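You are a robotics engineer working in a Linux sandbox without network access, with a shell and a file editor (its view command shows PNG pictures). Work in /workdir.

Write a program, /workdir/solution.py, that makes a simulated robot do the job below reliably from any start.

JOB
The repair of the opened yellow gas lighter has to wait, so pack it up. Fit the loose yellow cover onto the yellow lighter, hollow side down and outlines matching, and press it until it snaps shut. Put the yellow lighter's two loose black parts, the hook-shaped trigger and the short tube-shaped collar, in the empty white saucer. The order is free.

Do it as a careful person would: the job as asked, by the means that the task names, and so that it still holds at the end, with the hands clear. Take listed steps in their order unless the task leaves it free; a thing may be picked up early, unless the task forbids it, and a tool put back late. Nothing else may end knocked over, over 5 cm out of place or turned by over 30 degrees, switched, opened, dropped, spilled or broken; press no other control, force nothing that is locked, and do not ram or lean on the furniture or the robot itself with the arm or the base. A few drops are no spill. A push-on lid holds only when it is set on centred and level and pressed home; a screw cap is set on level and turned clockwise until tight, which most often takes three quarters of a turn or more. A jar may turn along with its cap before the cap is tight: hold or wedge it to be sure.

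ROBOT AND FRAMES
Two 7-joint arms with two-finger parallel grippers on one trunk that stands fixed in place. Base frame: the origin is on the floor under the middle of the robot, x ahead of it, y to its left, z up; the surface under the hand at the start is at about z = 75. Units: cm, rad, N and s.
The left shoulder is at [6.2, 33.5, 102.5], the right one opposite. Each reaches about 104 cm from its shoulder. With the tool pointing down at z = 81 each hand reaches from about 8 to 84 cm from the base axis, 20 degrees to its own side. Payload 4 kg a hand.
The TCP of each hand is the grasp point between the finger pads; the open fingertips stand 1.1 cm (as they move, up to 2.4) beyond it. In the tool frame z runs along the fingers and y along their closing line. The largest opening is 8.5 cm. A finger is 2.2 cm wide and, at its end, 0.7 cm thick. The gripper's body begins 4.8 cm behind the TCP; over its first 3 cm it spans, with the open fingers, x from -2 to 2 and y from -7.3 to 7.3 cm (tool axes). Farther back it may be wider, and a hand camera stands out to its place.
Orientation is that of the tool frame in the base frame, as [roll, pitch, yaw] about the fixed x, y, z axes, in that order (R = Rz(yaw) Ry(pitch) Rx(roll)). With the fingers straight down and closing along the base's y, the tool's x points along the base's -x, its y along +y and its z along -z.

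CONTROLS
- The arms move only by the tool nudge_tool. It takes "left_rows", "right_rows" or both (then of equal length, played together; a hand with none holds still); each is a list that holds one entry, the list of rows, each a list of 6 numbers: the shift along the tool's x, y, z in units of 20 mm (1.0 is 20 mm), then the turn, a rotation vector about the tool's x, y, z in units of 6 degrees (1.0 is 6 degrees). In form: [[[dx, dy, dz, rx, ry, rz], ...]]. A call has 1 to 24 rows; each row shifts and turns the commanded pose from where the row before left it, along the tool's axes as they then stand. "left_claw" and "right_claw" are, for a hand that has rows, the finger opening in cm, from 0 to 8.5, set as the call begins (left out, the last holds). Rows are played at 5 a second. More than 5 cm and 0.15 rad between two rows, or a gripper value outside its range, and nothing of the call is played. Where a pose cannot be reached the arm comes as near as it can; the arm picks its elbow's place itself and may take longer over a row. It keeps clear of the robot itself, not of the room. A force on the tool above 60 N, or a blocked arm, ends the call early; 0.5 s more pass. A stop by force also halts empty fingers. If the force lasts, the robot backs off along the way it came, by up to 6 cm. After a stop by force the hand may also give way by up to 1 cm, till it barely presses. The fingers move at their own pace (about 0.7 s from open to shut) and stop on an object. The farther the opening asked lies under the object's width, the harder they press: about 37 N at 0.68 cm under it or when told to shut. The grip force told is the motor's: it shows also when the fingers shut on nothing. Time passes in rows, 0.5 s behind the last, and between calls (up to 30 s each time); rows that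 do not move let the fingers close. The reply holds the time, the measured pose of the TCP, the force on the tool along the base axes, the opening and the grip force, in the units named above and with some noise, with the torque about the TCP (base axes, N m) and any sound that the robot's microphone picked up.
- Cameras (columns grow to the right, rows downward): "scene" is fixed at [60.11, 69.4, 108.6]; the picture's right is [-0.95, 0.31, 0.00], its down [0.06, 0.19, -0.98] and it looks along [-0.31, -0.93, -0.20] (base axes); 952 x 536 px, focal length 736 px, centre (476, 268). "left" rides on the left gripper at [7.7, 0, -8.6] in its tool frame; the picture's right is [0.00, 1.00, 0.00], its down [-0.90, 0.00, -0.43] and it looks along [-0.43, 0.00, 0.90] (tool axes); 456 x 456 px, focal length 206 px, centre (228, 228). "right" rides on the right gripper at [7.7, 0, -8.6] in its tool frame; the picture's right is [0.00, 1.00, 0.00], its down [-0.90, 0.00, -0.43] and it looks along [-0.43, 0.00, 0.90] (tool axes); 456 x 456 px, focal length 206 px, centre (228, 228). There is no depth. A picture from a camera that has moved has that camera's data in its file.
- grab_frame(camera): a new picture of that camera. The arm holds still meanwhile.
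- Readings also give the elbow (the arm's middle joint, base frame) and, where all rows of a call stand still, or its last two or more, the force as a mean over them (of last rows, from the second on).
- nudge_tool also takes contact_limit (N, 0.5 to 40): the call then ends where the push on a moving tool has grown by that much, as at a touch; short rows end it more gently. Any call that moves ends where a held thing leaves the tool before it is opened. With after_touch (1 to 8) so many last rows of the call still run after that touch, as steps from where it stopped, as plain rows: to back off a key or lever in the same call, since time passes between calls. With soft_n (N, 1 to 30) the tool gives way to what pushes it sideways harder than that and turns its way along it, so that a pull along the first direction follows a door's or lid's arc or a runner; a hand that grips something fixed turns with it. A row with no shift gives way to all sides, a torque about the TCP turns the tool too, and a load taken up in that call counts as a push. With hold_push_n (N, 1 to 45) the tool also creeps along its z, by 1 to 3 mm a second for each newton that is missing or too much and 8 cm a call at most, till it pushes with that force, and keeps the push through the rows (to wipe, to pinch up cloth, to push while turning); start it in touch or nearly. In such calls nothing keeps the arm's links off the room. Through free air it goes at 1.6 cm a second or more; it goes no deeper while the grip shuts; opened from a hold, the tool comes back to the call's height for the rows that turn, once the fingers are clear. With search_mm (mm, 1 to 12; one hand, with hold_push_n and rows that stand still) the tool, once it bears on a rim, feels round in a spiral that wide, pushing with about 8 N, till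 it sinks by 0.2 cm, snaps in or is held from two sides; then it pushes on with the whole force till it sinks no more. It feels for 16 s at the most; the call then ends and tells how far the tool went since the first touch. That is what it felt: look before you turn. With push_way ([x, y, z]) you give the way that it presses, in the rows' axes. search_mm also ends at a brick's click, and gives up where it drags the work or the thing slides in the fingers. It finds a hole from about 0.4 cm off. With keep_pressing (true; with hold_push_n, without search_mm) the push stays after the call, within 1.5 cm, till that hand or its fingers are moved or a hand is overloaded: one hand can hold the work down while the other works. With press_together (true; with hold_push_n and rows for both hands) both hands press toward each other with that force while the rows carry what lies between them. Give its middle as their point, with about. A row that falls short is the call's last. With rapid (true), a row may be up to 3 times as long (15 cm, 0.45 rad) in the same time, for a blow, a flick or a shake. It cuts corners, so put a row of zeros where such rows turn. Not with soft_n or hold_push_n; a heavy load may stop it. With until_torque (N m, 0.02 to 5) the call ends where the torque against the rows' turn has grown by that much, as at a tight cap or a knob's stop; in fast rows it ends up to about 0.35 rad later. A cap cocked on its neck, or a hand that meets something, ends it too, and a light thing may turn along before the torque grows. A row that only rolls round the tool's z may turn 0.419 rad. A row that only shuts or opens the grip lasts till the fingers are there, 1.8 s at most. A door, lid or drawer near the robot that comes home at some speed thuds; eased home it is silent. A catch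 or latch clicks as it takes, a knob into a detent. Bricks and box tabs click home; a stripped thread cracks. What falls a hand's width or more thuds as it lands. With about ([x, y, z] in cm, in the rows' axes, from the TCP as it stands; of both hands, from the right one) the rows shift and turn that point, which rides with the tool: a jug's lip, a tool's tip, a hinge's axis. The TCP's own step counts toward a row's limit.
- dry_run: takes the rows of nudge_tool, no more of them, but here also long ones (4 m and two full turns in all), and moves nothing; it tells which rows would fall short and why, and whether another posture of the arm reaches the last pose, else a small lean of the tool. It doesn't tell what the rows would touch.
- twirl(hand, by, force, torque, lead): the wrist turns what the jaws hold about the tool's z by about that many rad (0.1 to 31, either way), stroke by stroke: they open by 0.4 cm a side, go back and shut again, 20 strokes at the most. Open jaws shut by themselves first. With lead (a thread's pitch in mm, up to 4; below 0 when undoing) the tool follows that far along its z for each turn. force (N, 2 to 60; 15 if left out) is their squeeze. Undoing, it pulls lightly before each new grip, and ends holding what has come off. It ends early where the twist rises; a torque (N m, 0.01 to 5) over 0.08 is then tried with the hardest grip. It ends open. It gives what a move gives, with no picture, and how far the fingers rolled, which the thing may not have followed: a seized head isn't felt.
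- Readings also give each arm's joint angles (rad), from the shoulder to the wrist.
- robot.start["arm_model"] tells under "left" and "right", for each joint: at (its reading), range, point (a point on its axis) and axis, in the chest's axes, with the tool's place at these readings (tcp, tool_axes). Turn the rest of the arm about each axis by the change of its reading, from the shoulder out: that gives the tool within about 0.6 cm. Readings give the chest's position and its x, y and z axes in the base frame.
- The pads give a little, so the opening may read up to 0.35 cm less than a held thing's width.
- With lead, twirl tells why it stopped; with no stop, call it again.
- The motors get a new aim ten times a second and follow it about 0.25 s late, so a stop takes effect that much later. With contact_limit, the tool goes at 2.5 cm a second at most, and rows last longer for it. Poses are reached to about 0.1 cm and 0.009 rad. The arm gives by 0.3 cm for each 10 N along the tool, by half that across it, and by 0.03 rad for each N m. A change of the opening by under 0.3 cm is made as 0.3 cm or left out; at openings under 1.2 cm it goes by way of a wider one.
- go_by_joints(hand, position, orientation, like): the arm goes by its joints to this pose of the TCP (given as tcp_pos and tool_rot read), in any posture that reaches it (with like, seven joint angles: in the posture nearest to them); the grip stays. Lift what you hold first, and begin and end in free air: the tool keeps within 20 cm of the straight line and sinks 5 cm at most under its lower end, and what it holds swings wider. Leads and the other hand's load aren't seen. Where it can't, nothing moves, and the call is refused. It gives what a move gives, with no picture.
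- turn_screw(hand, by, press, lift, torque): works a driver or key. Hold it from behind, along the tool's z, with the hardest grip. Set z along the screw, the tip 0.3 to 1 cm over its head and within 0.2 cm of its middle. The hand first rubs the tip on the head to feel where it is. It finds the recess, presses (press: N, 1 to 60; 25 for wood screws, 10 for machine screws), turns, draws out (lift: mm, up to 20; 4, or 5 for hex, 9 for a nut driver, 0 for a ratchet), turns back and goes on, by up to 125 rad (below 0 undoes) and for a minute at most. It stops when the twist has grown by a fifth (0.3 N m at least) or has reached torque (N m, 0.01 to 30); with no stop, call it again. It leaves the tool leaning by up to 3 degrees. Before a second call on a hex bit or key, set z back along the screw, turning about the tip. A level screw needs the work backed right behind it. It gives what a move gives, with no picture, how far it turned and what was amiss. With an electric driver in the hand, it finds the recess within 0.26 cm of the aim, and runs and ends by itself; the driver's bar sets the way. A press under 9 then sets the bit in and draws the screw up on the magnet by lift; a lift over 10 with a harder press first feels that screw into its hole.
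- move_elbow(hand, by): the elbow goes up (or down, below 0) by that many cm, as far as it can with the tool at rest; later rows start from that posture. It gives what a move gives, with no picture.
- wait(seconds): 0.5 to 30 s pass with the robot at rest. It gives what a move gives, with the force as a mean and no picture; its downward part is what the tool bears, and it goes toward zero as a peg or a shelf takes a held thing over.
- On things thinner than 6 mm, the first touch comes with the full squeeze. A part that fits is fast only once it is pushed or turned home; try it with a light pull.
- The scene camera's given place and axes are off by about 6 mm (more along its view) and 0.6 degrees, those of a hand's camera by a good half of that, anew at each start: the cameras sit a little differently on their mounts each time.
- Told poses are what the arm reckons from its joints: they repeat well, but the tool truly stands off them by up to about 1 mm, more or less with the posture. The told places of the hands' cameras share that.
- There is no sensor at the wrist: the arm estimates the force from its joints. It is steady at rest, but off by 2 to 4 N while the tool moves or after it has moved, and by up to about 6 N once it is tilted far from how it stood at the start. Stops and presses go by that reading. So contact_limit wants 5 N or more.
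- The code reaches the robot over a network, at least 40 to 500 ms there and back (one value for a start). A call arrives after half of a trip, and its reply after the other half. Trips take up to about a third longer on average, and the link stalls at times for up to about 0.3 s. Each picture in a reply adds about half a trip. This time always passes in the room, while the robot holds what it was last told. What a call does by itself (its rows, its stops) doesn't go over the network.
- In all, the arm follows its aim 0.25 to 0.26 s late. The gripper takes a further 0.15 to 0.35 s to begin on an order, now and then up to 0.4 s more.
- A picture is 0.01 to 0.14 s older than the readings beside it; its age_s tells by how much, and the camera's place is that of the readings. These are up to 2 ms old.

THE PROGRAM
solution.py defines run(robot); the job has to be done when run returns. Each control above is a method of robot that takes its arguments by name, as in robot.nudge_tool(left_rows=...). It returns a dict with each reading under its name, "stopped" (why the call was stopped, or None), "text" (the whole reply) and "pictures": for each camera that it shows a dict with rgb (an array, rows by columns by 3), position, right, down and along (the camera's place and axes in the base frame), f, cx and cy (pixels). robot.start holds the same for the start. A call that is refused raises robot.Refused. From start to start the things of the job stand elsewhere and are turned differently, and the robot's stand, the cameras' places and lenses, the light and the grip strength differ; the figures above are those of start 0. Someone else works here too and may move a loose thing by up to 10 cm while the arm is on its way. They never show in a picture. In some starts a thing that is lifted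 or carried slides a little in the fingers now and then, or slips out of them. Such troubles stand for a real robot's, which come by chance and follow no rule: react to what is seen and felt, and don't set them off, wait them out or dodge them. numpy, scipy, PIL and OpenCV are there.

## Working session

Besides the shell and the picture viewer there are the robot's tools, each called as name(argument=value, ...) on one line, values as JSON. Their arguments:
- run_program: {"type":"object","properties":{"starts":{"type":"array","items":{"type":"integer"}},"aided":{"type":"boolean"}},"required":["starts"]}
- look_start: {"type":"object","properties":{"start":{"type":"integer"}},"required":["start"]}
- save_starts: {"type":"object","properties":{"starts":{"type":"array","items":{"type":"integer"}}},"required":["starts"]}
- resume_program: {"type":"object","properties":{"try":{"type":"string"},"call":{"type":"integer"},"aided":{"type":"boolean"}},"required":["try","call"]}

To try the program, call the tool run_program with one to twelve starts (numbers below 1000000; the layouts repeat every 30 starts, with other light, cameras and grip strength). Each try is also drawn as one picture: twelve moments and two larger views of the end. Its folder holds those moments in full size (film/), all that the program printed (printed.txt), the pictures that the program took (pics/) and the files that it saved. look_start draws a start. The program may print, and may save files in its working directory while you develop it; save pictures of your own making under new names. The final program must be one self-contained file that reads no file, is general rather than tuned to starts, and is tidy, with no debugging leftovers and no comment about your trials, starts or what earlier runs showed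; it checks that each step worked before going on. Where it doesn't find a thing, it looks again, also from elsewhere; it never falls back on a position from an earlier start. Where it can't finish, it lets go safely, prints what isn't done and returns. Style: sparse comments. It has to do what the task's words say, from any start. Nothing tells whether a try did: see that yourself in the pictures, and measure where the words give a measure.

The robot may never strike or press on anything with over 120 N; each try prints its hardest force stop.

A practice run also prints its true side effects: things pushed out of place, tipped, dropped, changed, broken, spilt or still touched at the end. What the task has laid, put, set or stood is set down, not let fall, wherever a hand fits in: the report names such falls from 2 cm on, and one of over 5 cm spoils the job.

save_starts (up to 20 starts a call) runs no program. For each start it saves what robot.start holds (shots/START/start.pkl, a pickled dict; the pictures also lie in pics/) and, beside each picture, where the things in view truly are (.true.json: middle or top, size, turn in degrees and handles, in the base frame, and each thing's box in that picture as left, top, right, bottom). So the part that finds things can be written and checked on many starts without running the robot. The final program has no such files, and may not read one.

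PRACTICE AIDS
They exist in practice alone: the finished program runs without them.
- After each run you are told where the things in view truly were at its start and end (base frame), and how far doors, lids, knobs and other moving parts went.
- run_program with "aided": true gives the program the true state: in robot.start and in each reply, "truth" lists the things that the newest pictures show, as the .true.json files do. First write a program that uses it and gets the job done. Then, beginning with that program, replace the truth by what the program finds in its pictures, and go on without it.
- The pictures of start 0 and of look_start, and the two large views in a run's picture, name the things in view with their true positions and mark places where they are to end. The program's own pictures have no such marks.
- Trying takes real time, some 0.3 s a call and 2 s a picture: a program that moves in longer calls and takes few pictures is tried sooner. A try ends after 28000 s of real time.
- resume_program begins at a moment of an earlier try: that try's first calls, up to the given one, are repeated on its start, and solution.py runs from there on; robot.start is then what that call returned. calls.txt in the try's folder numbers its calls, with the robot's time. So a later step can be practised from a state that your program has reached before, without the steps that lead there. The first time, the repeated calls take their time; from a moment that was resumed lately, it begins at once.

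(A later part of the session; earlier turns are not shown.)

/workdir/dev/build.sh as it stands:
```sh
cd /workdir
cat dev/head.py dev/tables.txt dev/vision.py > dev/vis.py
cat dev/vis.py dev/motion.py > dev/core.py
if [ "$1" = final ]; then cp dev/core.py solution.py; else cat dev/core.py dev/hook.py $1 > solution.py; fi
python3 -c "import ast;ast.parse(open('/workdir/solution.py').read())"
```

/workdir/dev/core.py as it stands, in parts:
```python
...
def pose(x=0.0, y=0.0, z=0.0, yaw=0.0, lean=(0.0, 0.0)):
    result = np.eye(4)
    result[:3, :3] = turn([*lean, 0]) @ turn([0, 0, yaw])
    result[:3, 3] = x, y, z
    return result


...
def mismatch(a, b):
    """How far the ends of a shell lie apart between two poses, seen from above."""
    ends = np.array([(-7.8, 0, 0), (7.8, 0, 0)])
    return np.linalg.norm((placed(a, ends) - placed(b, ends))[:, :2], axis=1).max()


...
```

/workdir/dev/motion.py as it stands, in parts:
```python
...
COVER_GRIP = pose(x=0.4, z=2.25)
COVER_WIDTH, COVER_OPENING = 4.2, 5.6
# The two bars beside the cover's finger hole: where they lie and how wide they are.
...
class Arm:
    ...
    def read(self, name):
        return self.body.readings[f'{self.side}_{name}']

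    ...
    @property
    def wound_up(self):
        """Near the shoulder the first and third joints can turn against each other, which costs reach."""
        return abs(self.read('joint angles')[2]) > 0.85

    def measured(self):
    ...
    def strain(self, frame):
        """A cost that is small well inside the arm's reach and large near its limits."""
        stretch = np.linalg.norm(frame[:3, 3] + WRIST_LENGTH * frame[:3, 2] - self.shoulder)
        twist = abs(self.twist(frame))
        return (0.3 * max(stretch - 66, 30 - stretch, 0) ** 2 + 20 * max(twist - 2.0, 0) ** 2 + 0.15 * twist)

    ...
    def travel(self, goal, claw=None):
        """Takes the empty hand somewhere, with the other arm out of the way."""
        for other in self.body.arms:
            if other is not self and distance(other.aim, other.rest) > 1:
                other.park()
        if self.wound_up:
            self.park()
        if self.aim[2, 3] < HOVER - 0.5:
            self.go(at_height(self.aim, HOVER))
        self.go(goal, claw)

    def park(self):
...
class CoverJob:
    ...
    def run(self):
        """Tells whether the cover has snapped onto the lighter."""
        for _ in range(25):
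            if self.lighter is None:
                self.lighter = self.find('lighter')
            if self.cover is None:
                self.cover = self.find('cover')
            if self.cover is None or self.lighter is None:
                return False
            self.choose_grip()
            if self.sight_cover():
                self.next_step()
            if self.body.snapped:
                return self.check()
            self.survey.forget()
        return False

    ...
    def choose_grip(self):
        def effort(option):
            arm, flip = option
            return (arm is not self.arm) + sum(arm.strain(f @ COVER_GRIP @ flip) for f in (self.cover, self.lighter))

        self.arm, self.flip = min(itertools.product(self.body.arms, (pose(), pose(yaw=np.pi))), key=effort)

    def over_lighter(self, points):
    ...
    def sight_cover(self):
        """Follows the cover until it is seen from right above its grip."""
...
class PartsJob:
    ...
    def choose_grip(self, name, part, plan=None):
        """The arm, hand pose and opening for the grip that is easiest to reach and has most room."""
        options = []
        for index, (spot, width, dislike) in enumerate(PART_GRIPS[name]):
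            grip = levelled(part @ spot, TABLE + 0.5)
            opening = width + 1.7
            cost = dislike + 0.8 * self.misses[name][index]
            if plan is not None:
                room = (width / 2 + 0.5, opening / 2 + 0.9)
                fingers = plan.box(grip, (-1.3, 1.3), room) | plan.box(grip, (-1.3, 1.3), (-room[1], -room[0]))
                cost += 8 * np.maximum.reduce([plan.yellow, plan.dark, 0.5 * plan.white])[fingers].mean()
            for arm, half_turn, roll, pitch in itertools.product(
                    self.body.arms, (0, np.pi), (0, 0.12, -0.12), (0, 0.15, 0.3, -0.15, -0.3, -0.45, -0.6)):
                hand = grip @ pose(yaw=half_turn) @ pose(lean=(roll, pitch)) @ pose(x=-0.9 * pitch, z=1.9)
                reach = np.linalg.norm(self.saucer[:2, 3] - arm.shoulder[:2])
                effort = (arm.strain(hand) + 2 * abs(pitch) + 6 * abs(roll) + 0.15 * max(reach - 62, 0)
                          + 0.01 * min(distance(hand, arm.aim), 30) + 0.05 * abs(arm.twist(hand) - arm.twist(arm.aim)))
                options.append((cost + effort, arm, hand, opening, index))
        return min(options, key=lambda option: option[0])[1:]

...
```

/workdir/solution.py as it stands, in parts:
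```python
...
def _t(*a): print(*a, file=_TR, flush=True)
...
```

```bash
cd /workdir; grep -n "" runs/028_start127/trace.txt | sed -E 's/ J\[.*//; s/the force on the tool changed by/TOUCH/; s/ l-?0\.[0-9],-?0\.[0-9]//g' | awk -F: '/lower_cover/{f++} f>=1&&f<2' | grep -v "^[0-9]*:look\|see_shells\|parked" | cut -c1-215 | head -44
```

```text
70:lower_cover ( <-0.24 0.18 -2.19 y0.2>)  -> True | left  rise0.21
71:go (left <41.77 -12.33 76.80 y49.9>) {'step': '0.10', 'contact_limit': '22'} -> False t96 z78.29 o4.22 g31 F[-1.0, -0.2, 1.3] TOUCH  lig[45.1, -8.5, 75.8]/50.0/0 cov[41.5, -12.8, 76.5]/50.0/0
72:set_claw (left 5.42)  -> None t98 z78.29 o5.41 g0 F[-0.6, -0.6, -0.1]   lig[45.1, -8.5, 75.7]/50.0/0 cov[41.5, -12.8, 76.5]/50.0/0
73:go (left <41.78 -12.37 82.50 y49.9>)  -> True t99 z82.47 o5.41 g0 F[-0.5, 1.2, -2.0]   
74:go (left <41.67 -12.10 82.50 y-129.8> 8.50)  -> True t105 z82.39 o8.53 g0 F[0.0, -1.9, 0.3]   
77:see_cover (#11 [ 41.41 -12.42] <41.41 -12.42 75.93 y50.2>)  -> <41.61 -13.16 76.05 y49.8> 
78:take_sighting ( <41.61 -13.16 76.05 y49.8>)  -> None | left flip rise0.21
79:clearance ( <41.90 -12.87 78.30 y-130.2> 4.20 5.60)  -> 0.06 | left flip rise0.21
80:go (left <41.90 -12.87 79.90 y-130.2>) {'claw': '5.60'} -> True t108 z79.93 o5.61 g0 F[-1.3, -0.9, 0.0]   lig[45.1, -8.5, 75.7]/50.0/0 cov[41.5, -12.8, 76.5]/50.0/0
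81:go (left <41.90 -12.87 78.20 y-130.2>) {'step': '0.12', 'contact_limit': '5.00'} -> True t112 z78.31 o5.61 g0 F[0.6, -1.4, 0.5]   lig[45.1, -8.5, 75.7]/50.0/0 cov[41.5, -12.8, 76.5]/50.0/0
82:set_claw (left 3.30)  -> None t114 z78.33 o4.15 g31 F[0.5, -1.3, 0.4]   lig[45.4, -8.7, 75.7]/50.0/0 cov[41.7, -13.1, 76.5]/50.0/0
83:pick ()  -> True | left flip rise0.21
84:go (left <41.90 -12.87 80.30 y-130.2>) {'claw': '0', 'step': '1'} -> True t116 z80.40 o4.05 g1 F[-0.7, 0.2, -0.4]   
85:set_claw (left 5.25)  -> None t118 z80.38 o5.27 g0 F[-0.7, 0.3, -0.4]   
86:go (left <41.90 -12.87 82.50 y-130.2>)  -> True t119 z82.63 o5.27 g0 F[0.5, -1.1, -1.5]   
87:go (left <41.87 -12.85 82.50 y-130.2> 8.50)  -> True t120 z82.58 o8.53 g0 F[-0.1, -1.4, -0.3]   
90:see_cover (#12 [ 41.61 -13.16] <41.41 -12.42 75.93 y50.2>)  -> <41.98 -13.39 76.06 y49.5 l1.4,1.0> 
91:take_sighting ( <41.98 -13.39 76.06 y49.5 l1.4,1.0>)  -> None | left flip rise0.21
92:clearance ( <42.28 -13.15 78.31 y-130.5 l1.4,1.0> 4.20 5.60)  -> 0.09 | left flip rise0.21
93:go (left <42.28 -13.15 79.91 y-130.5 l1.4,1.0>) {'claw': '5.60'} -> True t123 z79.87 o5.64 g0 F[-0.9, -0.4, -1.1]   lig[45.5, -8.8, 75.7]/50.0/0 cov[41.8, -13.1, 76.5]/50.0/0
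94:go (left <42.28 -13.15 78.21 y-130.5 l1.4,1.0>) {'step': '0.12', 'contact_limit': '5.00'} -> True t127 z78.30 o5.64 g0 F[-0.6, 0.2, 0.0]   lig[45.5, -8.8, 75.7]/50.0/0 cov[41.8, -13.1, 76.5]/50.0/0
95:set_claw (left 3.30)  -> None t129 z78.32 o4.15 g31 F[-0.9, 0.2, 0.1]   lig[45.7, -9.0, 75.7]/50.0/0 cov[42.1, -13.3, 76.5]/49.0/0
96:pick ()  -> True | left flip rise0.21
97:go (left <42.28 -13.15 80.30 y-130.5 l1.4,1.0>) {'claw': '0', 'step': '1'} -> False t131 z80.32 o3.09 g0 F[-1.1, -0.2, -0.6] the held thing left the tool; th  
98:set_claw (left 4.29)  -> None t133 z80.34 o4.28 g0 F[-0.2, -0.7, -1.2]   
99:go (left <42.25 -13.11 82.50 y-130.6 l1.3,0.9>)  -> True t134 z82.45 o4.28 g0 F[-0.5, 0.8, -1.0]   
100:go (left <42.22 -13.06 82.50 y-130.6> 8.50)  -> True t136 z82.52 o8.53 g0 F[0.0, -0.3, -0.3]   
103:see_cover (#13 [ 41.96 -13.36] <41.41 -12.42 75.93 y50.2>)  -> <42.38 -13.49 76.23 y49.8 l-1.3,0.6> 
104:take_sighting ( <42.38 -13.49 76.23 y49.8 l-1.3,0.6>)  -> None | left flip rise0.21
105:clearance ( <42.66 -13.13 78.47 y-130.2 l-1.3,0.6> 4.20 5.60)  -> 0.16 | left flip rise0.21
106:go (left <42.66 -13.13 80.07 y-130.2 l-1.3,0.6>) {'claw': '5.60'} -> True t138 z80.06 o5.64 g0 F[0.3, -0.1, -0.4]   
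107:go (left <42.66 -13.13 78.37 y-130.2 l-1.3,0.6>) {'step': '0.12', 'contact_limit': '5.00'} -> True t142 z78.43 o5.64 g0 F[-0.5, -0.2, -0.6]   lig[45.8, -9.0, 75.7]/50.0/0 cov[42.3, -13.1, 76.5]/50.0/0
108:set_claw (left 3.30)  -> None t144 z78.44 o4.15 g31 F[-0.6, 0.0, -0.5]   lig[46.1, -9.3, 75.8]/49.0/0 cov[42.6, -13.4, 76.5]/49.0/0
109:pick ()  -> True | left flip rise0.21
110:go (left <42.66 -13.13 80.30 y-130.2 l-1.3,0.6>) {'claw': '0', 'step': '1'} -> True t145 z80.34 o4.15 g31 F[-0.3, -0.6, -0.6]   
111:go (left <49.22 -13.19 80.30 y-129.8>) {'step': '3'} -> True t146 z80.28 o4.15 g32 F[-0.2, 0.1, 0.6]   
114:held_cover ( #14)  -> <0.30 0.40 -2.32 y179.7 l-0.0,1.1> | left flip rise0.21
116:go (left <50.34 -14.85 80.30 y-131.6>) {'step': '3'} -> True t149 z80.23 o4.15 g31 F[0.2, -0.7, -1.1]   
119:held_cover ( #15)  -> <0.30 0.40 -2.32 y179.6 l0.0,1.1> | left flip rise0.21
121:sight_both ()  -> <0.30 0.40 -2.32 y179.6 l0.0,1.1> | left flip rise0.21
122:go (left <42.47 -13.25 79.28 y-131.1 l-1.0,0.8>) {'step': '1.50'} -> True t152 z79.30 o4.15 g32 F[-0.3, -0.1, -0.4]   lig[46.1, -9.3, 75.7]/49.0/0 cov[42.4, -13.4, 77.4]/48.0/0
124:go (left <42.47 -13.25 78.88 y-131.1 l-1.0,0.8>)  -> True t153 z78.86 o4.15 g31 F[-0.6, -0.2, -0.2]   lig[46.1, -9.3, 75.7]/49.0/0 cov[42.4, -13.4, 76.9]/49.0/0
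125:go (left <42.47 -13.25 77.68 y-131.1 l-1.0,0.8>) {'step': '0.08', 'contact_limit': '5.00'} -> False t157 z78.41 o4.15 g32 F[0.0, -0.2, 0.0] TOUCH  lig[46.1, -9.3, 75.8]/49.0/1 cov[42.4, -13.5, 76.5]/49.0/1
```

```bash
cd /workdir; grep -n "" runs/028_start120/trace.txt | sed -E 's/ J\[.*//; s/the force on the tool changed by/TOUCH/; s/ l-?0\.[0-9],-?0\.[0-9]//g; s/F\[[^]]*\]//' | awk -F: '/take_sighting/{f++} /^[0-9]*:check/{g=1} f>=1&&!g' | grep -v "^[0-9]*:look\|see_shells\|parked\|clearance\|see_cover" | cut -c1-190 | head -26
```

```text
44:take_sighting ( <37.70 8.49 75.65 y-89.9 l1.1,-1.2>)  -> None | left  rise-0.65
46:go (left <37.70 8.09 78.85 y-89.9>) {'claw': '5.60'} -> True t60 z78.82 o5.64 g0    lig[38.1, -4.5, 75.7]/0.0/0 cov[37.5, 8.7, 75.5]/-90.0/0
47:go (left <37.70 8.09 76.05 y-89.9>) {'step': '0.12', 'contact_limit': '5.00'} -> False t63 z77.83 o5.64 g0  TOUCH  lig[38.1, -4.5, 75.7]/0.0/0 cov[37.5, 8.7, 75.5]/-90.0/0
48:go (left <37.70 8.09 78.07 y-89.9>)  -> True t64 z78.12 o5.64 g0    lig[38.1, -4.5, 75.7]/0.0/0 cov[37.5, 8.7, 75.5]/-90.0/0
49:go (left <37.70 8.09 78.07 y-89.9>) {'claw': '5.60'} -> True t65 z78.12 o5.64 g0    lig[38.1, -4.5, 75.7]/0.0/0 cov[37.5, 8.7, 75.5]/-90.0/0
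50:set_claw (left 6.84)  -> None t67 z78.11 o6.83 g0    lig[38.1, -4.5, 75.7]/0.0/0 cov[37.5, 8.7, 75.5]/-90.0/0
51:go (left <37.70 8.09 82.50 y-89.9>)  -> True t68 z82.51 o6.83 g0    
52:pick ()  -> False | left  rise-0.65
53:go (left <37.70 8.09 82.50 y-89.9> 8.50)  -> True t70 z82.51 o8.53 g0    
57:take_sighting ( <37.74 8.52 75.02 y-89.8 l0.9,-1.2>)  -> None | left  rise-0.67
59:go (left <37.74 8.12 78.85 y-89.8>) {'claw': '5.60'} -> True t72 z78.89 o5.64 g0    lig[38.1, -4.5, 75.7]/0.0/0 cov[37.5, 8.7, 75.5]/-90.0/0
60:go (left <37.74 8.12 76.05 y-89.8>) {'step': '0.12', 'contact_limit': '5.00'} -> False t77 z76.99 o5.64 g0  TOUCH  lig[38.1, -4.5, 75.7]/0.0/0 cov[37.5, 8.7, 75.5]/-90.0/0
61:go (left <37.74 8.12 77.23 y-89.8>)  -> True t78 z77.28 o5.64 g0    lig[38.1, -4.5, 75.7]/0.0/0 cov[37.5, 8.7, 75.5]/-90.0/0
62:set_claw (left 3.30)  -> None t80 z77.25 o4.21 g42    lig[38.1, -4.5, 75.7]/0.0/0 cov[37.6, 8.7, 75.5]/-90.0/0
63:pick ()  -> True | left  rise-0.67
64:go (left <37.74 8.12 80.30 y-89.8>) {'claw': '0', 'step': '1'} -> True t82 z80.32 o4.21 g42    
65:go (left <28.83 2.26 80.30 y-0.2>) {'step': '3'} -> True t85 z80.30 o4.21 g42    
68:held_cover ( #10)  -> <-0.26 0.17 -2.20 y-0.1> | left  rise-0.67
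70:sight_both ()  -> <-0.26 0.17 -2.20 y-0.1> | left  rise-0.67
71:go (left <32.82 -4.45 79.11 y0.3>) {'step': '1.50'} -> True t88 z79.10 o4.21 g42    lig[38.1, -4.5, 75.7]/0.0/0 cov[32.4, -4.4, 77.2]/-2.0/1
73:lower_cover ( <-0.26 0.17 -2.20 y-0.1>)  -> False | left  rise-0.67
74:go (left <32.82 -4.39 80.30 y0.1>) {'claw': '0', 'step': '1'} -> True t90 z80.35 o4.21 g42    
75:go (left <29.01 -10.80 80.30 y0.2>) {'step': '3'} -> True t91 z80.32 o4.21 g42    
78:held_cover ( #12)  -> <-0.27 0.21 -2.31 y-1.7> | left  rise-0.67
80:sight_both ()  -> <-0.27 0.21 -2.31 y-1.7> | left  rise-0.67
81:go (left <32.83 -4.48 79.39 y1.7>) {'step': '1.50'} -> True t94 z79.39 o4.21 g42    lig[38.1, -4.5, 75.7]/0.0/0 cov[32.5, -4.5, 77.5]/0.0/1
```

```bash
cd /workdir; python3 - <<'E'
s=open('dev/motion.py').read()
def rep(a,b):
    global s
    assert s.count(a)==1,a
    s=s.replace(a,b)
rep('''    def wound_up(self):
        """Near the shoulder the first and third joints can turn against each other, which costs reach."""
        return abs(self.read('joint angles')[2]) > 0.85
''','''    def winding(self):
        """Near the shoulder the first and third joints can turn against each other, which costs reach."""
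        return abs(self.read('joint angles')[2])
''')
rep('''        if self.wound_up:
            self.park()
''','''        if self.winding > 1.25:
            self.park()
''')
rep('''        if self.wound_up:
            with''','''        if self.winding > 0.6:
            with''')
rep('''            self.choose_grip()
            if self.sight_cover():''','''            # Cover and lighter can be compared finely only when seen with the same turn of the hand.
            if self.arm is None or mismatch(self.cover, self.lighter) > 4:
                self.choose_grip()
            if self.sight_cover():''')
rep('''            return (arm is not self.arm) + sum(arm.strain(f @ COVER_GRIP @ flip) for f in (self.cover, self.lighter))

        self.arm, self.flip = min(itertools.product(self.body.arms, (pose(), pose(yaw=np.pi))), key=effort)
''','''            change = arm is not self.arm or flip is not self.flip
            return change + sum(arm.strain(frame @ COVER_GRIP @ flip) for frame in (self.cover, self.lighter))

        self.arm, self.flip = min(itertools.product(self.body.arms, FLIPS), key=effort)
''')
rep('''COVER_WIDTH, COVER_OPENING''','''FLIPS = [pose(), pose(yaw=np.pi)]
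COVER_WIDTH, COVER_OPENING''') if s.count('COVER_WIDTH, COVER_OPENING')==1 else rep('''COVER_WIDTH, COVER_OPENING = ''','''FLIPS = [pose(), pose(yaw=np.pi)]
COVER_WIDTH, COVER_OPENING = ''')
rep('''            for arm, half_turn, roll, pitch in itertools.product(
                    self.body.arms, (0, np.pi), (0, 0.12, -0.12), (0, 0.15, 0.3, -0.15, -0.3, -0.45, -0.6)):
                hand = grip @ pose(yaw=half_turn) @ pose(lean=(roll, pitch)) @ pose(x=-0.9 * pitch, z=1.9)
''','''            for arm, flip, roll, pitch in itertools.product(
                    self.body.arms, FLIPS, (0, 0.12, -0.12), (0, 0.15, 0.3, -0.15, -0.3, -0.45, -0.6)):
                hand = grip @ flip @ pose(lean=(roll, pitch)) @ pose(x=-0.9 * pitch, z=1.9)
''')
open('dev/motion.py','w').write(s)
h=open('dev/hook.py').read().replace('if self.wound_up:','if self.winding > 1.25:')
open('dev/hook.py','w').write(h)
E
sh dev/build.sh; awk 'length>120{print FILENAME": "FNR": "length}' dev/core.py; diff dev/motion_v2.py dev/motion.py | grep -c '^[<>]'
```

```text
42
```

run_program(starts=[127,117,112,120], aided=true)

```text
start 127: the program ran to its end; ended at 371 s after 195 calls; force stops 0; side effects: none; picture: runs/029_start127/film.png
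truly, at the start (base frame, cm): gas lighter middle [45.1, -8.4, 75.7], turned 50.0 degrees; lighter trigger middle [34.9, 13.0, 75.4], turned -163.0 degrees; parts saucer middle [49.0, -35.0, 76.0], turned 93.0 degrees; lighter collar middle [74.0, -6.6, 75.9], turned -174.0 degrees; lighter cover middle [42.5, 18.7, 75.5], turned -90.0 degrees; yellow lighter flame lever middle [41.6, -15.2, 75.9], turned to 0.0 degrees (shut -14.0, open 14.0); ignition wire middle [43.2, -10.2, 76.1]; gas hose middle [43.0, -11.0, 75.6]; nozzle insulator middle [63.7, -0.5, 75.4], turned -62.0 degrees; small screwdriver middle [67.5, -5.7, 75.8], turned 51.0 degrees; lace mat middle [70.0, 5.0, 75.0], its own corners [[57.6, 22.3, 75.0], [57.6, -12.4, 75.0], [82.4, -12.4, 75.0], [82.4, 22.3, 75.0]], 100% lying open; tape roll middle [67.2, 29.5, 76.3], turned -70.0 degrees; can cap middle [80.0, -48.0, 91.1], turned 110.0 degrees; case screw middle [76.6, 0.4, 75.2], turned -117.0 degrees
truly, at the end (base frame, cm): gas lighter middle [45.1, -8.5, 75.7], turned 50.0 degrees; lighter trigger middle [49.0, -36.5, 76.0], turned 77.0 degrees; parts saucer middle [49.0, -35.0, 76.0], turned 93.0 degrees; lighter collar middle [49.0, -33.3, 76.4], turned 180.0 degrees; pliers middle [59.8, 51.2, 75.8], turned -22.0 degrees; tweezers middle [60.5, 42.6, 75.4], turned -8.0 degrees; candle snuffer middle [58.6, -56.7, 76.6], turned -78.0 degrees; tweezer arm middle [60.0, 43.1, 75.4], turned to -0.0 degrees (shut 0.0, open 4.0); lighter cover middle [41.5, -12.8, 76.4], turned 51.0 degrees
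truly, parts that move: yellow lighter flame lever turns from -14 (shut) to 14 (open) degrees: 0 at the start, 0 to 0 on the way, 0 at the end; yellow lighter gas lever slides from 0 (shut) to 4 (open) mm: -0 at the start, -0 to -0 on the way, -0 at the end; tweezer arm turns from 0 (shut) to 4 (open) degrees: -0 at the start, -0 to -0 on the way, -0 at the end; yellow lighter igniter button slides from 0 (shut) to 4 (open) mm: -0 at the start, -0 to -0 on the way, -0 at the end
pictures 46

start 117: the program ran to its end; ended at 224 s after 102 calls; force stops 0; side effects: none; picture: runs/029_start117/film.png
truly, at the start (base frame, cm): gas lighter middle [40.2, 7.3, 75.7], turned 34.0 degrees; lighter trigger middle [48.8, 25.0, 75.4], turned 147.0 degrees; parts saucer middle [48.9, -19.8, 76.0], turned -74.0 degrees; lighter collar middle [74.0, 3.4, 75.9], turned -174.0 degrees; lighter cover middle [42.5, 28.7, 75.5], turned -90.0 degrees; small screwdriver middle [67.5, 4.3, 75.8], turned 51.0 degrees; yellow lighter flame lever middle [35.0, 1.7, 75.9], turned to 0.0 degrees (shut -14.0, open 14.0); yellow lighter gas lever middle [35.0, 3.3, 76.1], slid to -0.0 (shut 0.0, open 0.4); ignition wire middle [37.9, 6.0, 76.1]; gas hose middle [37.5, 5.3, 75.6]; yellow lighter igniter button middle [35.4, 4.8, 75.9], slid to -0.0 (shut 0.0, open 0.4); can cap middle [80.0, -38.0, 91.1], turned 110.0 degrees; tape roll middle [67.2, 39.5, 76.3], turned -70.0 degrees; butane can middle [80.0, -38.0, 82.8], turned 110.0 degrees; tweezers middle [60.5, 52.6, 75.4], turned -8.0 degrees; lace mat middle [70.0, 15.0, 75.0], its own corners [[57.6, 32.3, 75.0], [57.6, -2.4, 75.0], [82.4, -2.4, 75.0], [82.4, 32.3, 75.0]], 100% lying open
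truly, at the end (base frame, cm): gas lighter middle [40.2, 7.2, 75.7], turned 34.0 degrees; lighter trigger middle [48.0, -21.1, 76.0], turned 98.0 degrees; parts saucer middle [48.9, -19.8, 76.0], turned -74.0 degrees; lighter collar middle [47.2, -18.0, 76.3], turned -156.0 degrees; candle snuffer middle [58.6, -46.7, 76.6], turned -78.0 degrees; tweezers middle [60.5, 52.6, 75.4], turned -8.0 degrees; tweezer arm middle [60.0, 53.1, 75.4], turned to -0.0 degrees (shut 0.0, open 4.0); pliers middle [59.8, 61.2, 75.8], turned -22.0 degrees; sponge middle [68.0, -51.0, 76.6]; tape roll middle [67.2, 39.5, 76.3], turned -70.0 degrees
truly, parts that move: yellow lighter flame lever turns from -14 (shut) to 14 (open) degrees: 0 at the start, 0 to 0 on the way, 0 at the end; yellow lighter gas lever slides from 0 (shut) to 4 (open) mm: -0 at the start, -0 to -0 on the way, -0 at the end; yellow lighter igniter button slides from 0 (shut) to 4 (open) mm: -0 at the start, -0 to -0 on the way, -0 at the end; tweezer arm turns from 0 (shut) to 4 (open) degrees: -0 at the start, -0 to -0 on the way, -0 at the end; spray bottle trigger turns from 0 (shut) to 20 (open) degrees: -0 at the start, -0 to -0 on the way, -0 at the end
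pictures 27

start 112: the program ran to its end; ended at 209 s after 122 calls; force stops 0; side effects: none; picture: runs/029_start112/film.png
truly, at the start (base frame, cm): gas lighter middle [46.3, 7.6, 75.7], turned 178.0 degrees; lighter trigger middle [51.4, -0.2, 75.4], turned 53.0 degrees; parts saucer middle [44.0, -19.6, 76.0], turned -73.0 degrees; lighter collar middle [79.0, -1.6, 75.9], turned -174.0 degrees; lighter cover middle [47.5, 23.7, 75.5], turned -90.0 degrees; yellow lighter flame lever middle [53.8, 9.0, 75.9], turned to 0.0 degrees (shut -14.0, open 14.0); yellow lighter gas lever middle [52.8, 7.7, 76.1], slid to -0.0 (shut 0.0, open 0.4); ignition wire middle [48.9, 7.2, 76.1]; gas hose middle [49.6, 7.5, 75.7]; yellow lighter igniter button middle [51.6, 6.7, 75.9], slid to -0.0 (shut 0.0, open 0.4); small screwdriver middle [72.5, -0.7, 75.8], turned 51.0 degrees; tape roll middle [72.2, 34.5, 76.3], turned -70.0 degrees; tweezers middle [65.5, 47.6, 75.4], turned -8.0 degrees; nozzle insulator middle [68.7, 4.5, 75.4], turned -62.0 degrees; tweezer arm middle [65.0, 48.1, 75.4], turned to -0.0 degrees (shut 0.0, open 4.0); lace mat middle [75.0, 10.0, 75.0], its own corners [[62.6, 27.3, 75.0], [62.6, -7.4, 75.0], [87.4, -7.4, 75.0], [87.4, 27.3, 75.0]], 100% lying open
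truly, at the end (base frame, cm): gas lighter middle [46.4, 7.5, 75.7], turned 177.0 degrees; lighter trigger middle [44.6, -21.1, 76.0], turned 102.0 degrees; parts saucer middle [44.0, -19.7, 76.0], turned -73.0 degrees; lighter collar middle [43.2, -18.5, 76.3], turned -161.0 degrees
truly, parts that move: yellow lighter flame lever turns from -14 (shut) to 14 (open) degrees: 0 at the start, 0 to 0 on the way, 0 at the end; yellow lighter gas lever slides from 0 (shut) to 4 (open) mm: -0 at the start, -0 to -0 on the way, -0 at the end; yellow lighter igniter button slides from 0 (shut) to 4 (open) mm: -0 at the start, -0 to -0 on the way, -0 at the end; tweezer arm turns from 0 (shut) to 4 (open) degrees: -0 at the start, -0 to -0 on the way, -0 at the end
pictures 34

start 120: the program ran to its end; ended at 264 s after 137 calls; force stops 0; side effects: none; picture: runs/029_start120/film.png
truly, at the start (base frame, cm): gas lighter middle [38.1, -4.5, 75.7], turned 0.0 degrees; lighter trigger middle [35.8, -18.5, 75.4], turned -128.0 degrees; parts saucer middle [38.7, -46.5, 76.0], turned -93.0 degrees; lighter collar middle [69.0, -16.6, 75.9], turned -174.0 degrees; can cap middle [75.0, -58.0, 91.1], turned 110.0 degrees; candle snuffer middle [53.6, -66.7, 76.6], turned -78.0 degrees; butane can middle [75.0, -58.0, 82.8], turned 110.0 degrees; sponge middle [63.0, -71.0, 76.6]; nozzle insulator middle [58.7, -10.5, 75.4], turned -62.0 degrees; lace mat middle [65.0, -5.0, 75.0], its own corners [[52.6, 12.3, 75.0], [52.6, -22.4, 75.0], [77.4, -22.4, 75.0], [77.4, 12.3, 75.0]], 100% lying open; small screwdriver middle [62.5, -15.7, 75.8], turned 51.0 degrees; ignition wire middle [35.5, -4.2, 76.1]; gas hose middle [34.8, -4.5, 75.6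]; lighter cover middle [37.5, 8.7, 75.5], turned -90.0 degrees; tape roll middle [62.2, 19.5, 76.3], turned -70.0 degrees; yellow lighter gas lever middle [31.6, -4.9, 76.1], slid to -0.0 (shut 0.0, open 0.4)
truly, at the end (base frame, cm): gas lighter middle [38.2, -4.5, 75.7], turned 0.0 degrees; lighter trigger middle [38.4, -47.9, 76.0], turned -121.0 degrees; parts saucer middle [38.8, -46.4, 76.0], turned -93.0 degrees; lighter collar middle [39.9, -45.0, 76.3], turned 159.0 degrees; pliers middle [54.8, 41.2, 75.8], turned -22.0 degrees; tweezers middle [55.5, 32.6, 75.4], turned -8.0 degrees; tweezer arm middle [55.0, 33.1, 75.4], turned to -0.0 degrees (shut 0.0, open 4.0); candle snuffer middle [53.6, -66.7, 76.6], turned -78.0 degrees
truly, parts that move: yellow lighter gas lever slides from 0 (shut) to 4 (open) mm: -0 at the start, -0 to -0 on the way, -0 at the end; yellow lighter flame lever turns from -14 (shut) to 14 (open) degrees: 0 at the start, 0 to 0 on the way, 0 at the end; tweezer arm turns from 0 (shut) to 4 (open) degrees: -0 at the start, -0 to -0 on the way, -0 at the end; yellow lighter igniter button slides from 0 (shut) to 4 (open) mm: -0 at the start, -0 to -0 on the way, -0 at the end
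pictures 37
```

```bash
cd /workdir; python3 dev/sum.py 029; grep -h WOUND runs/029_*/trace.txt | cut -c1-150; cat runs/029_*/printed.txt | tr '\n' ' '; python3 - <<'E'
import glob,re,numpy as np
for d in sorted(glob.glob('/workdir/runs/029_*')):
    J=np.array([[float(x) for x in m.split()] for m in re.findall(r' J\[([^\]]*)\]',open(d+'/trace.txt').read())])
    print(d[-3:],'max|j|',abs(J).max(0),'min j2',J[:,1].min(), 'resets', open(d+'/calls.txt').read().count('go_by_joints'))
E
```

```text
112 !short CLf gap0.27 p22 p30 SNAP TIPS [] trR [t] coR [ct] pics 34
117 CL gap0.22 p22 SNAP [] trR [t] coR [ct] pics 27
120 CL !SLIP CL !noseat gap0.17 p22 p30 SNAP TIPS [] trR [t] coR [ct] pics 37
127 CL !SLIP !nosight CL!MISS CL!MISS PULL CL !SLIP !nosight CL !SLIP !nosight CL gap0.25 p22 SNAP [] !SLIP trR!MISS [] x trR [t] coR [ct] pics 46
pictures 34 pictures 27 pictures 37 pictures 46 112 max|j| [1.73 1.24 1.68 2.17 1.08 1.45 2.52] min j2 -0.03 resets 2
117 max|j| [0.95 1.11 0.59 2.19 0.63 1.43 2.5 ] min j2 -0.02 resets 0
120 max|j| [1.81 1.18 1.55 2.33 0.76 1.41 2.46] min j2 -0.29 resets 3
127 max|j| [1.72 1.15 1.42 2.07 0.98 1.52 2.52] min j2 -0.21 resets 4
```

```bash
cd /workdir; grep -n -B3 -A3 "^go.*-> False" runs/029_start112/trace.txt | grep -v contact_limit | sed -E 's/F\[[^]]*\]//' | cut -c1-260 | head -9; grep -h parked runs/029_start1{12,27}/trace.txt | cut -c1-120 | head -8
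```

```text
23-see_shells (#5 lighter [56.77 -8.07] 32)  -> ((1.81 <51.67 7.46 75.43 y178.0 l-0.0,-0.0>)) 
24-see_shells (#4 lighter [56.77 -8.07] 32)  -> ((1.33 <51.81 7.43 75.62 y178.3 l-0.0,-0.0>)) 
25-go (right <53.88 0.13 103.02 y-0.0 l-0.2,-17.1>)  -> True t30 z103.07 o8.52 g0     J[ 0.38  0.57 -0.58  1.26  0.56  1.23 -1.  ] E[ 27. -25. 138.]
26:go (right <32.00 -48.00 103.00 y0.0 l0.0,0.0>)  -> False t34 z102.91 o8.52 g0     J[-0.78  0.03 -0.25  1.89  0.    1.23  0.53] E[  6. -34. 144.]
27-parked right [-0.778, 0.033, -0.25, 1.885, 0.003, 1.227, 0.527] <32.41 -48.29 102.91 y-0.1 l0.4,-0.0>
28-go (left <48.24 8.96 91.00 y-30.3 l0.0,0.0> 8.50)  -> True t37 z91.01 o8.52 g0     J[ 0.54  0.55  0.04  1.58 -0.02  1.03  0.03] E[ 25.  22. 138.]
29-look 6 <48.19 9.19 91.00 y-30.1 l0.4,0.1>
--
44-take_sighting ( <47.84 23.32 75.26 y-90.2 l-1.3,-0.3>)  -> None | left flip rise-0.26
parked right [-0.745, 0.016, -0.218, 1.899, 0.0, 1.229, 0.529] <32.00 -48.00 103.00 y0.0 l0.0,0.0>
parked left [-0.079, -0.012, 0.445, 1.92, 0.012, 1.225, 0.515] <32.00 48.00 103.00 y0.0 l0.0,0.0>
parked right [-0.778, 0.033, -0.25, 1.885, 0.003, 1.227, 0.527] <32.41 -48.29 102.91 y-0.1 l0.4,-0.0>
parked left [0.12, -0.009, 0.653, 1.922, 0.003, 1.227, 0.532] <32.01 47.97 102.97 y-0.2 l-0.1,0.0>
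parked right [-1.042, 0.04, -0.543, 1.876, 0.028, 1.237, 0.489] <32.00 -48.00 103.00 y0.0 l0.0,0.0>
parked left [0.002, 0.002, 0.545, 1.913, -0.003, 1.234, 0.543] <32.00 48.00 103.00 y0.0 l0.0,0.0>
parked left [0.007, 0.0, 0.541, 1.915, 0.003, 1.229, 0.534] <32.00 48.00 103.00 y0.0 l0.0,0.0>
parked right [-0.641, 0.016, -0.119, 1.899, 0.003, 1.229, 0.52] <32.05 -47.92 102.96 y0.0 l0.1,0.2>
```

```bash
cd /workdir; python3 - <<'E'
import glob,re,numpy as np
for d in sorted(glob.glob('/workdir/runs/02[89]_*')):
    L=open(d+'/trace.txt').read().split('\n'); out=[]
    for i,l in enumerate(L):
        if l.startswith('parked'):
            b=[float(x) for x in re.search(r' J\[([^\]]*)\]',L[i-1]).group(1).split()]
            a=eval(re.search(r'\[[^\]]*\]',l).group(0))
            if abs(b[2])>(0.6 if '029' in d else .85): out.append('%.2f/%.2f>%.2f/%.2f'%(b[1],b[2],a[1],a[2]))
    print(d[-12:],*out)
E
```

```text
028_start112 0.06/-0.90>0.02/-0.24
028_start114 0.06/-0.96>0.01/-0.13
028_start117
028_start120 -0.27/1.42>-0.00/0.26 0.10/-1.24>0.02/-0.28
028_start123 -0.26/1.41>0.01/0.30
028_start127 0.08/-1.06>0.01/-0.11 -0.17/1.44>0.00/0.37 0.30/-1.56>0.02/-0.19
029_start112 -0.01/0.65>-0.01/0.65 0.47/-1.68>0.02/-0.12
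029_start117
029_start120 -0.01/0.84>-0.02/0.84 -0.29/1.43>0.00/0.26 0.28/-1.55>0.02/-0.20
029_start127 0.10/-1.16>0.02/-0.33 -0.21/1.42>-0.01/0.54 0.03/-0.65>0.02/-0.38 0.12/-1.29>0.02/-0.31
```

```bash
cd /workdir; sed -i 's/if self.winding > 0.6:/if self.winding > 0.85:/' dev/motion.py; sh dev/build.sh final; cp solution.py dev/final_v2.py; md5sum solution.py; grep -c "truth\|pickle\|_t(" solution.py; diff dev/final_v1.py solution.py | grep '^>' | cut -c1-125
```

```text
97c885597db3403c2044cc5bc9787254  solution.py
0
> import contextlib
> REST_JOINTS = [-0.5, 0.0, 0.0, 1.9, 0.0, 1.2, 0.5]
> FLIPS = [pose(), pose(yaw=np.pi)]
>     @property
>     def winding(self):
>         """Near the shoulder the first and third joints can turn against each other, which costs reach."""
>         return abs(self.read('joint angles')[2])
> 
>     def travel(self, goal, claw=None):
>         if self.winding > 1.25:
>             self.park()
>         self.go(goal, claw)
>         if self.winding > 0.85:
>             with contextlib.suppress(self.body.robot.Refused):
>                 self.body.readings = self.body.robot.go_by_joints(
>                     hand=self.side, position=self.rest[:3, 3].tolist(), orientation=[np.pi, 0, 0], like=REST_JOINTS)
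>             self.aim = self.measured()
>             # Cover and lighter can be compared finely only when seen with the same turn of the hand.
>             if self.arm is None or mismatch(self.cover, self.lighter) > 4:
>                 self.choose_grip()
>             change = arm is not self.arm or flip is not self.flip
>             return change + sum(arm.strain(frame @ COVER_GRIP @ flip) for frame in (self.cover, self.lighter))
>         self.arm, self.flip = min(itertools.product(self.body.arms, FLIPS), key=effort)
>         depth = 1.2 if self.cover[2, 3] == TABLE else 0.1
>         if arm.go(raised(goal, 1.6), claw=COVER_OPENING) and arm.feel(raised(goal, -depth)):
>             for arm, flip, roll, pitch in itertools.product(
>                     self.body.arms, FLIPS, (0, 0.12, -0.12), (0, 0.15, 0.3, -0.15, -0.3, -0.45, -0.6)):
>                 hand = grip @ flip @ pose(lean=(roll, pitch)) @ pose(x=-0.9 * pitch, z=1.9)
>         touched = arm.go(raised(landing, 2.0)) and arm.feel(raised(landing, -0.8), step=0.14)
>         if touched and arm.aim[2, 3] < landing[2, 3] + 0.45:
```

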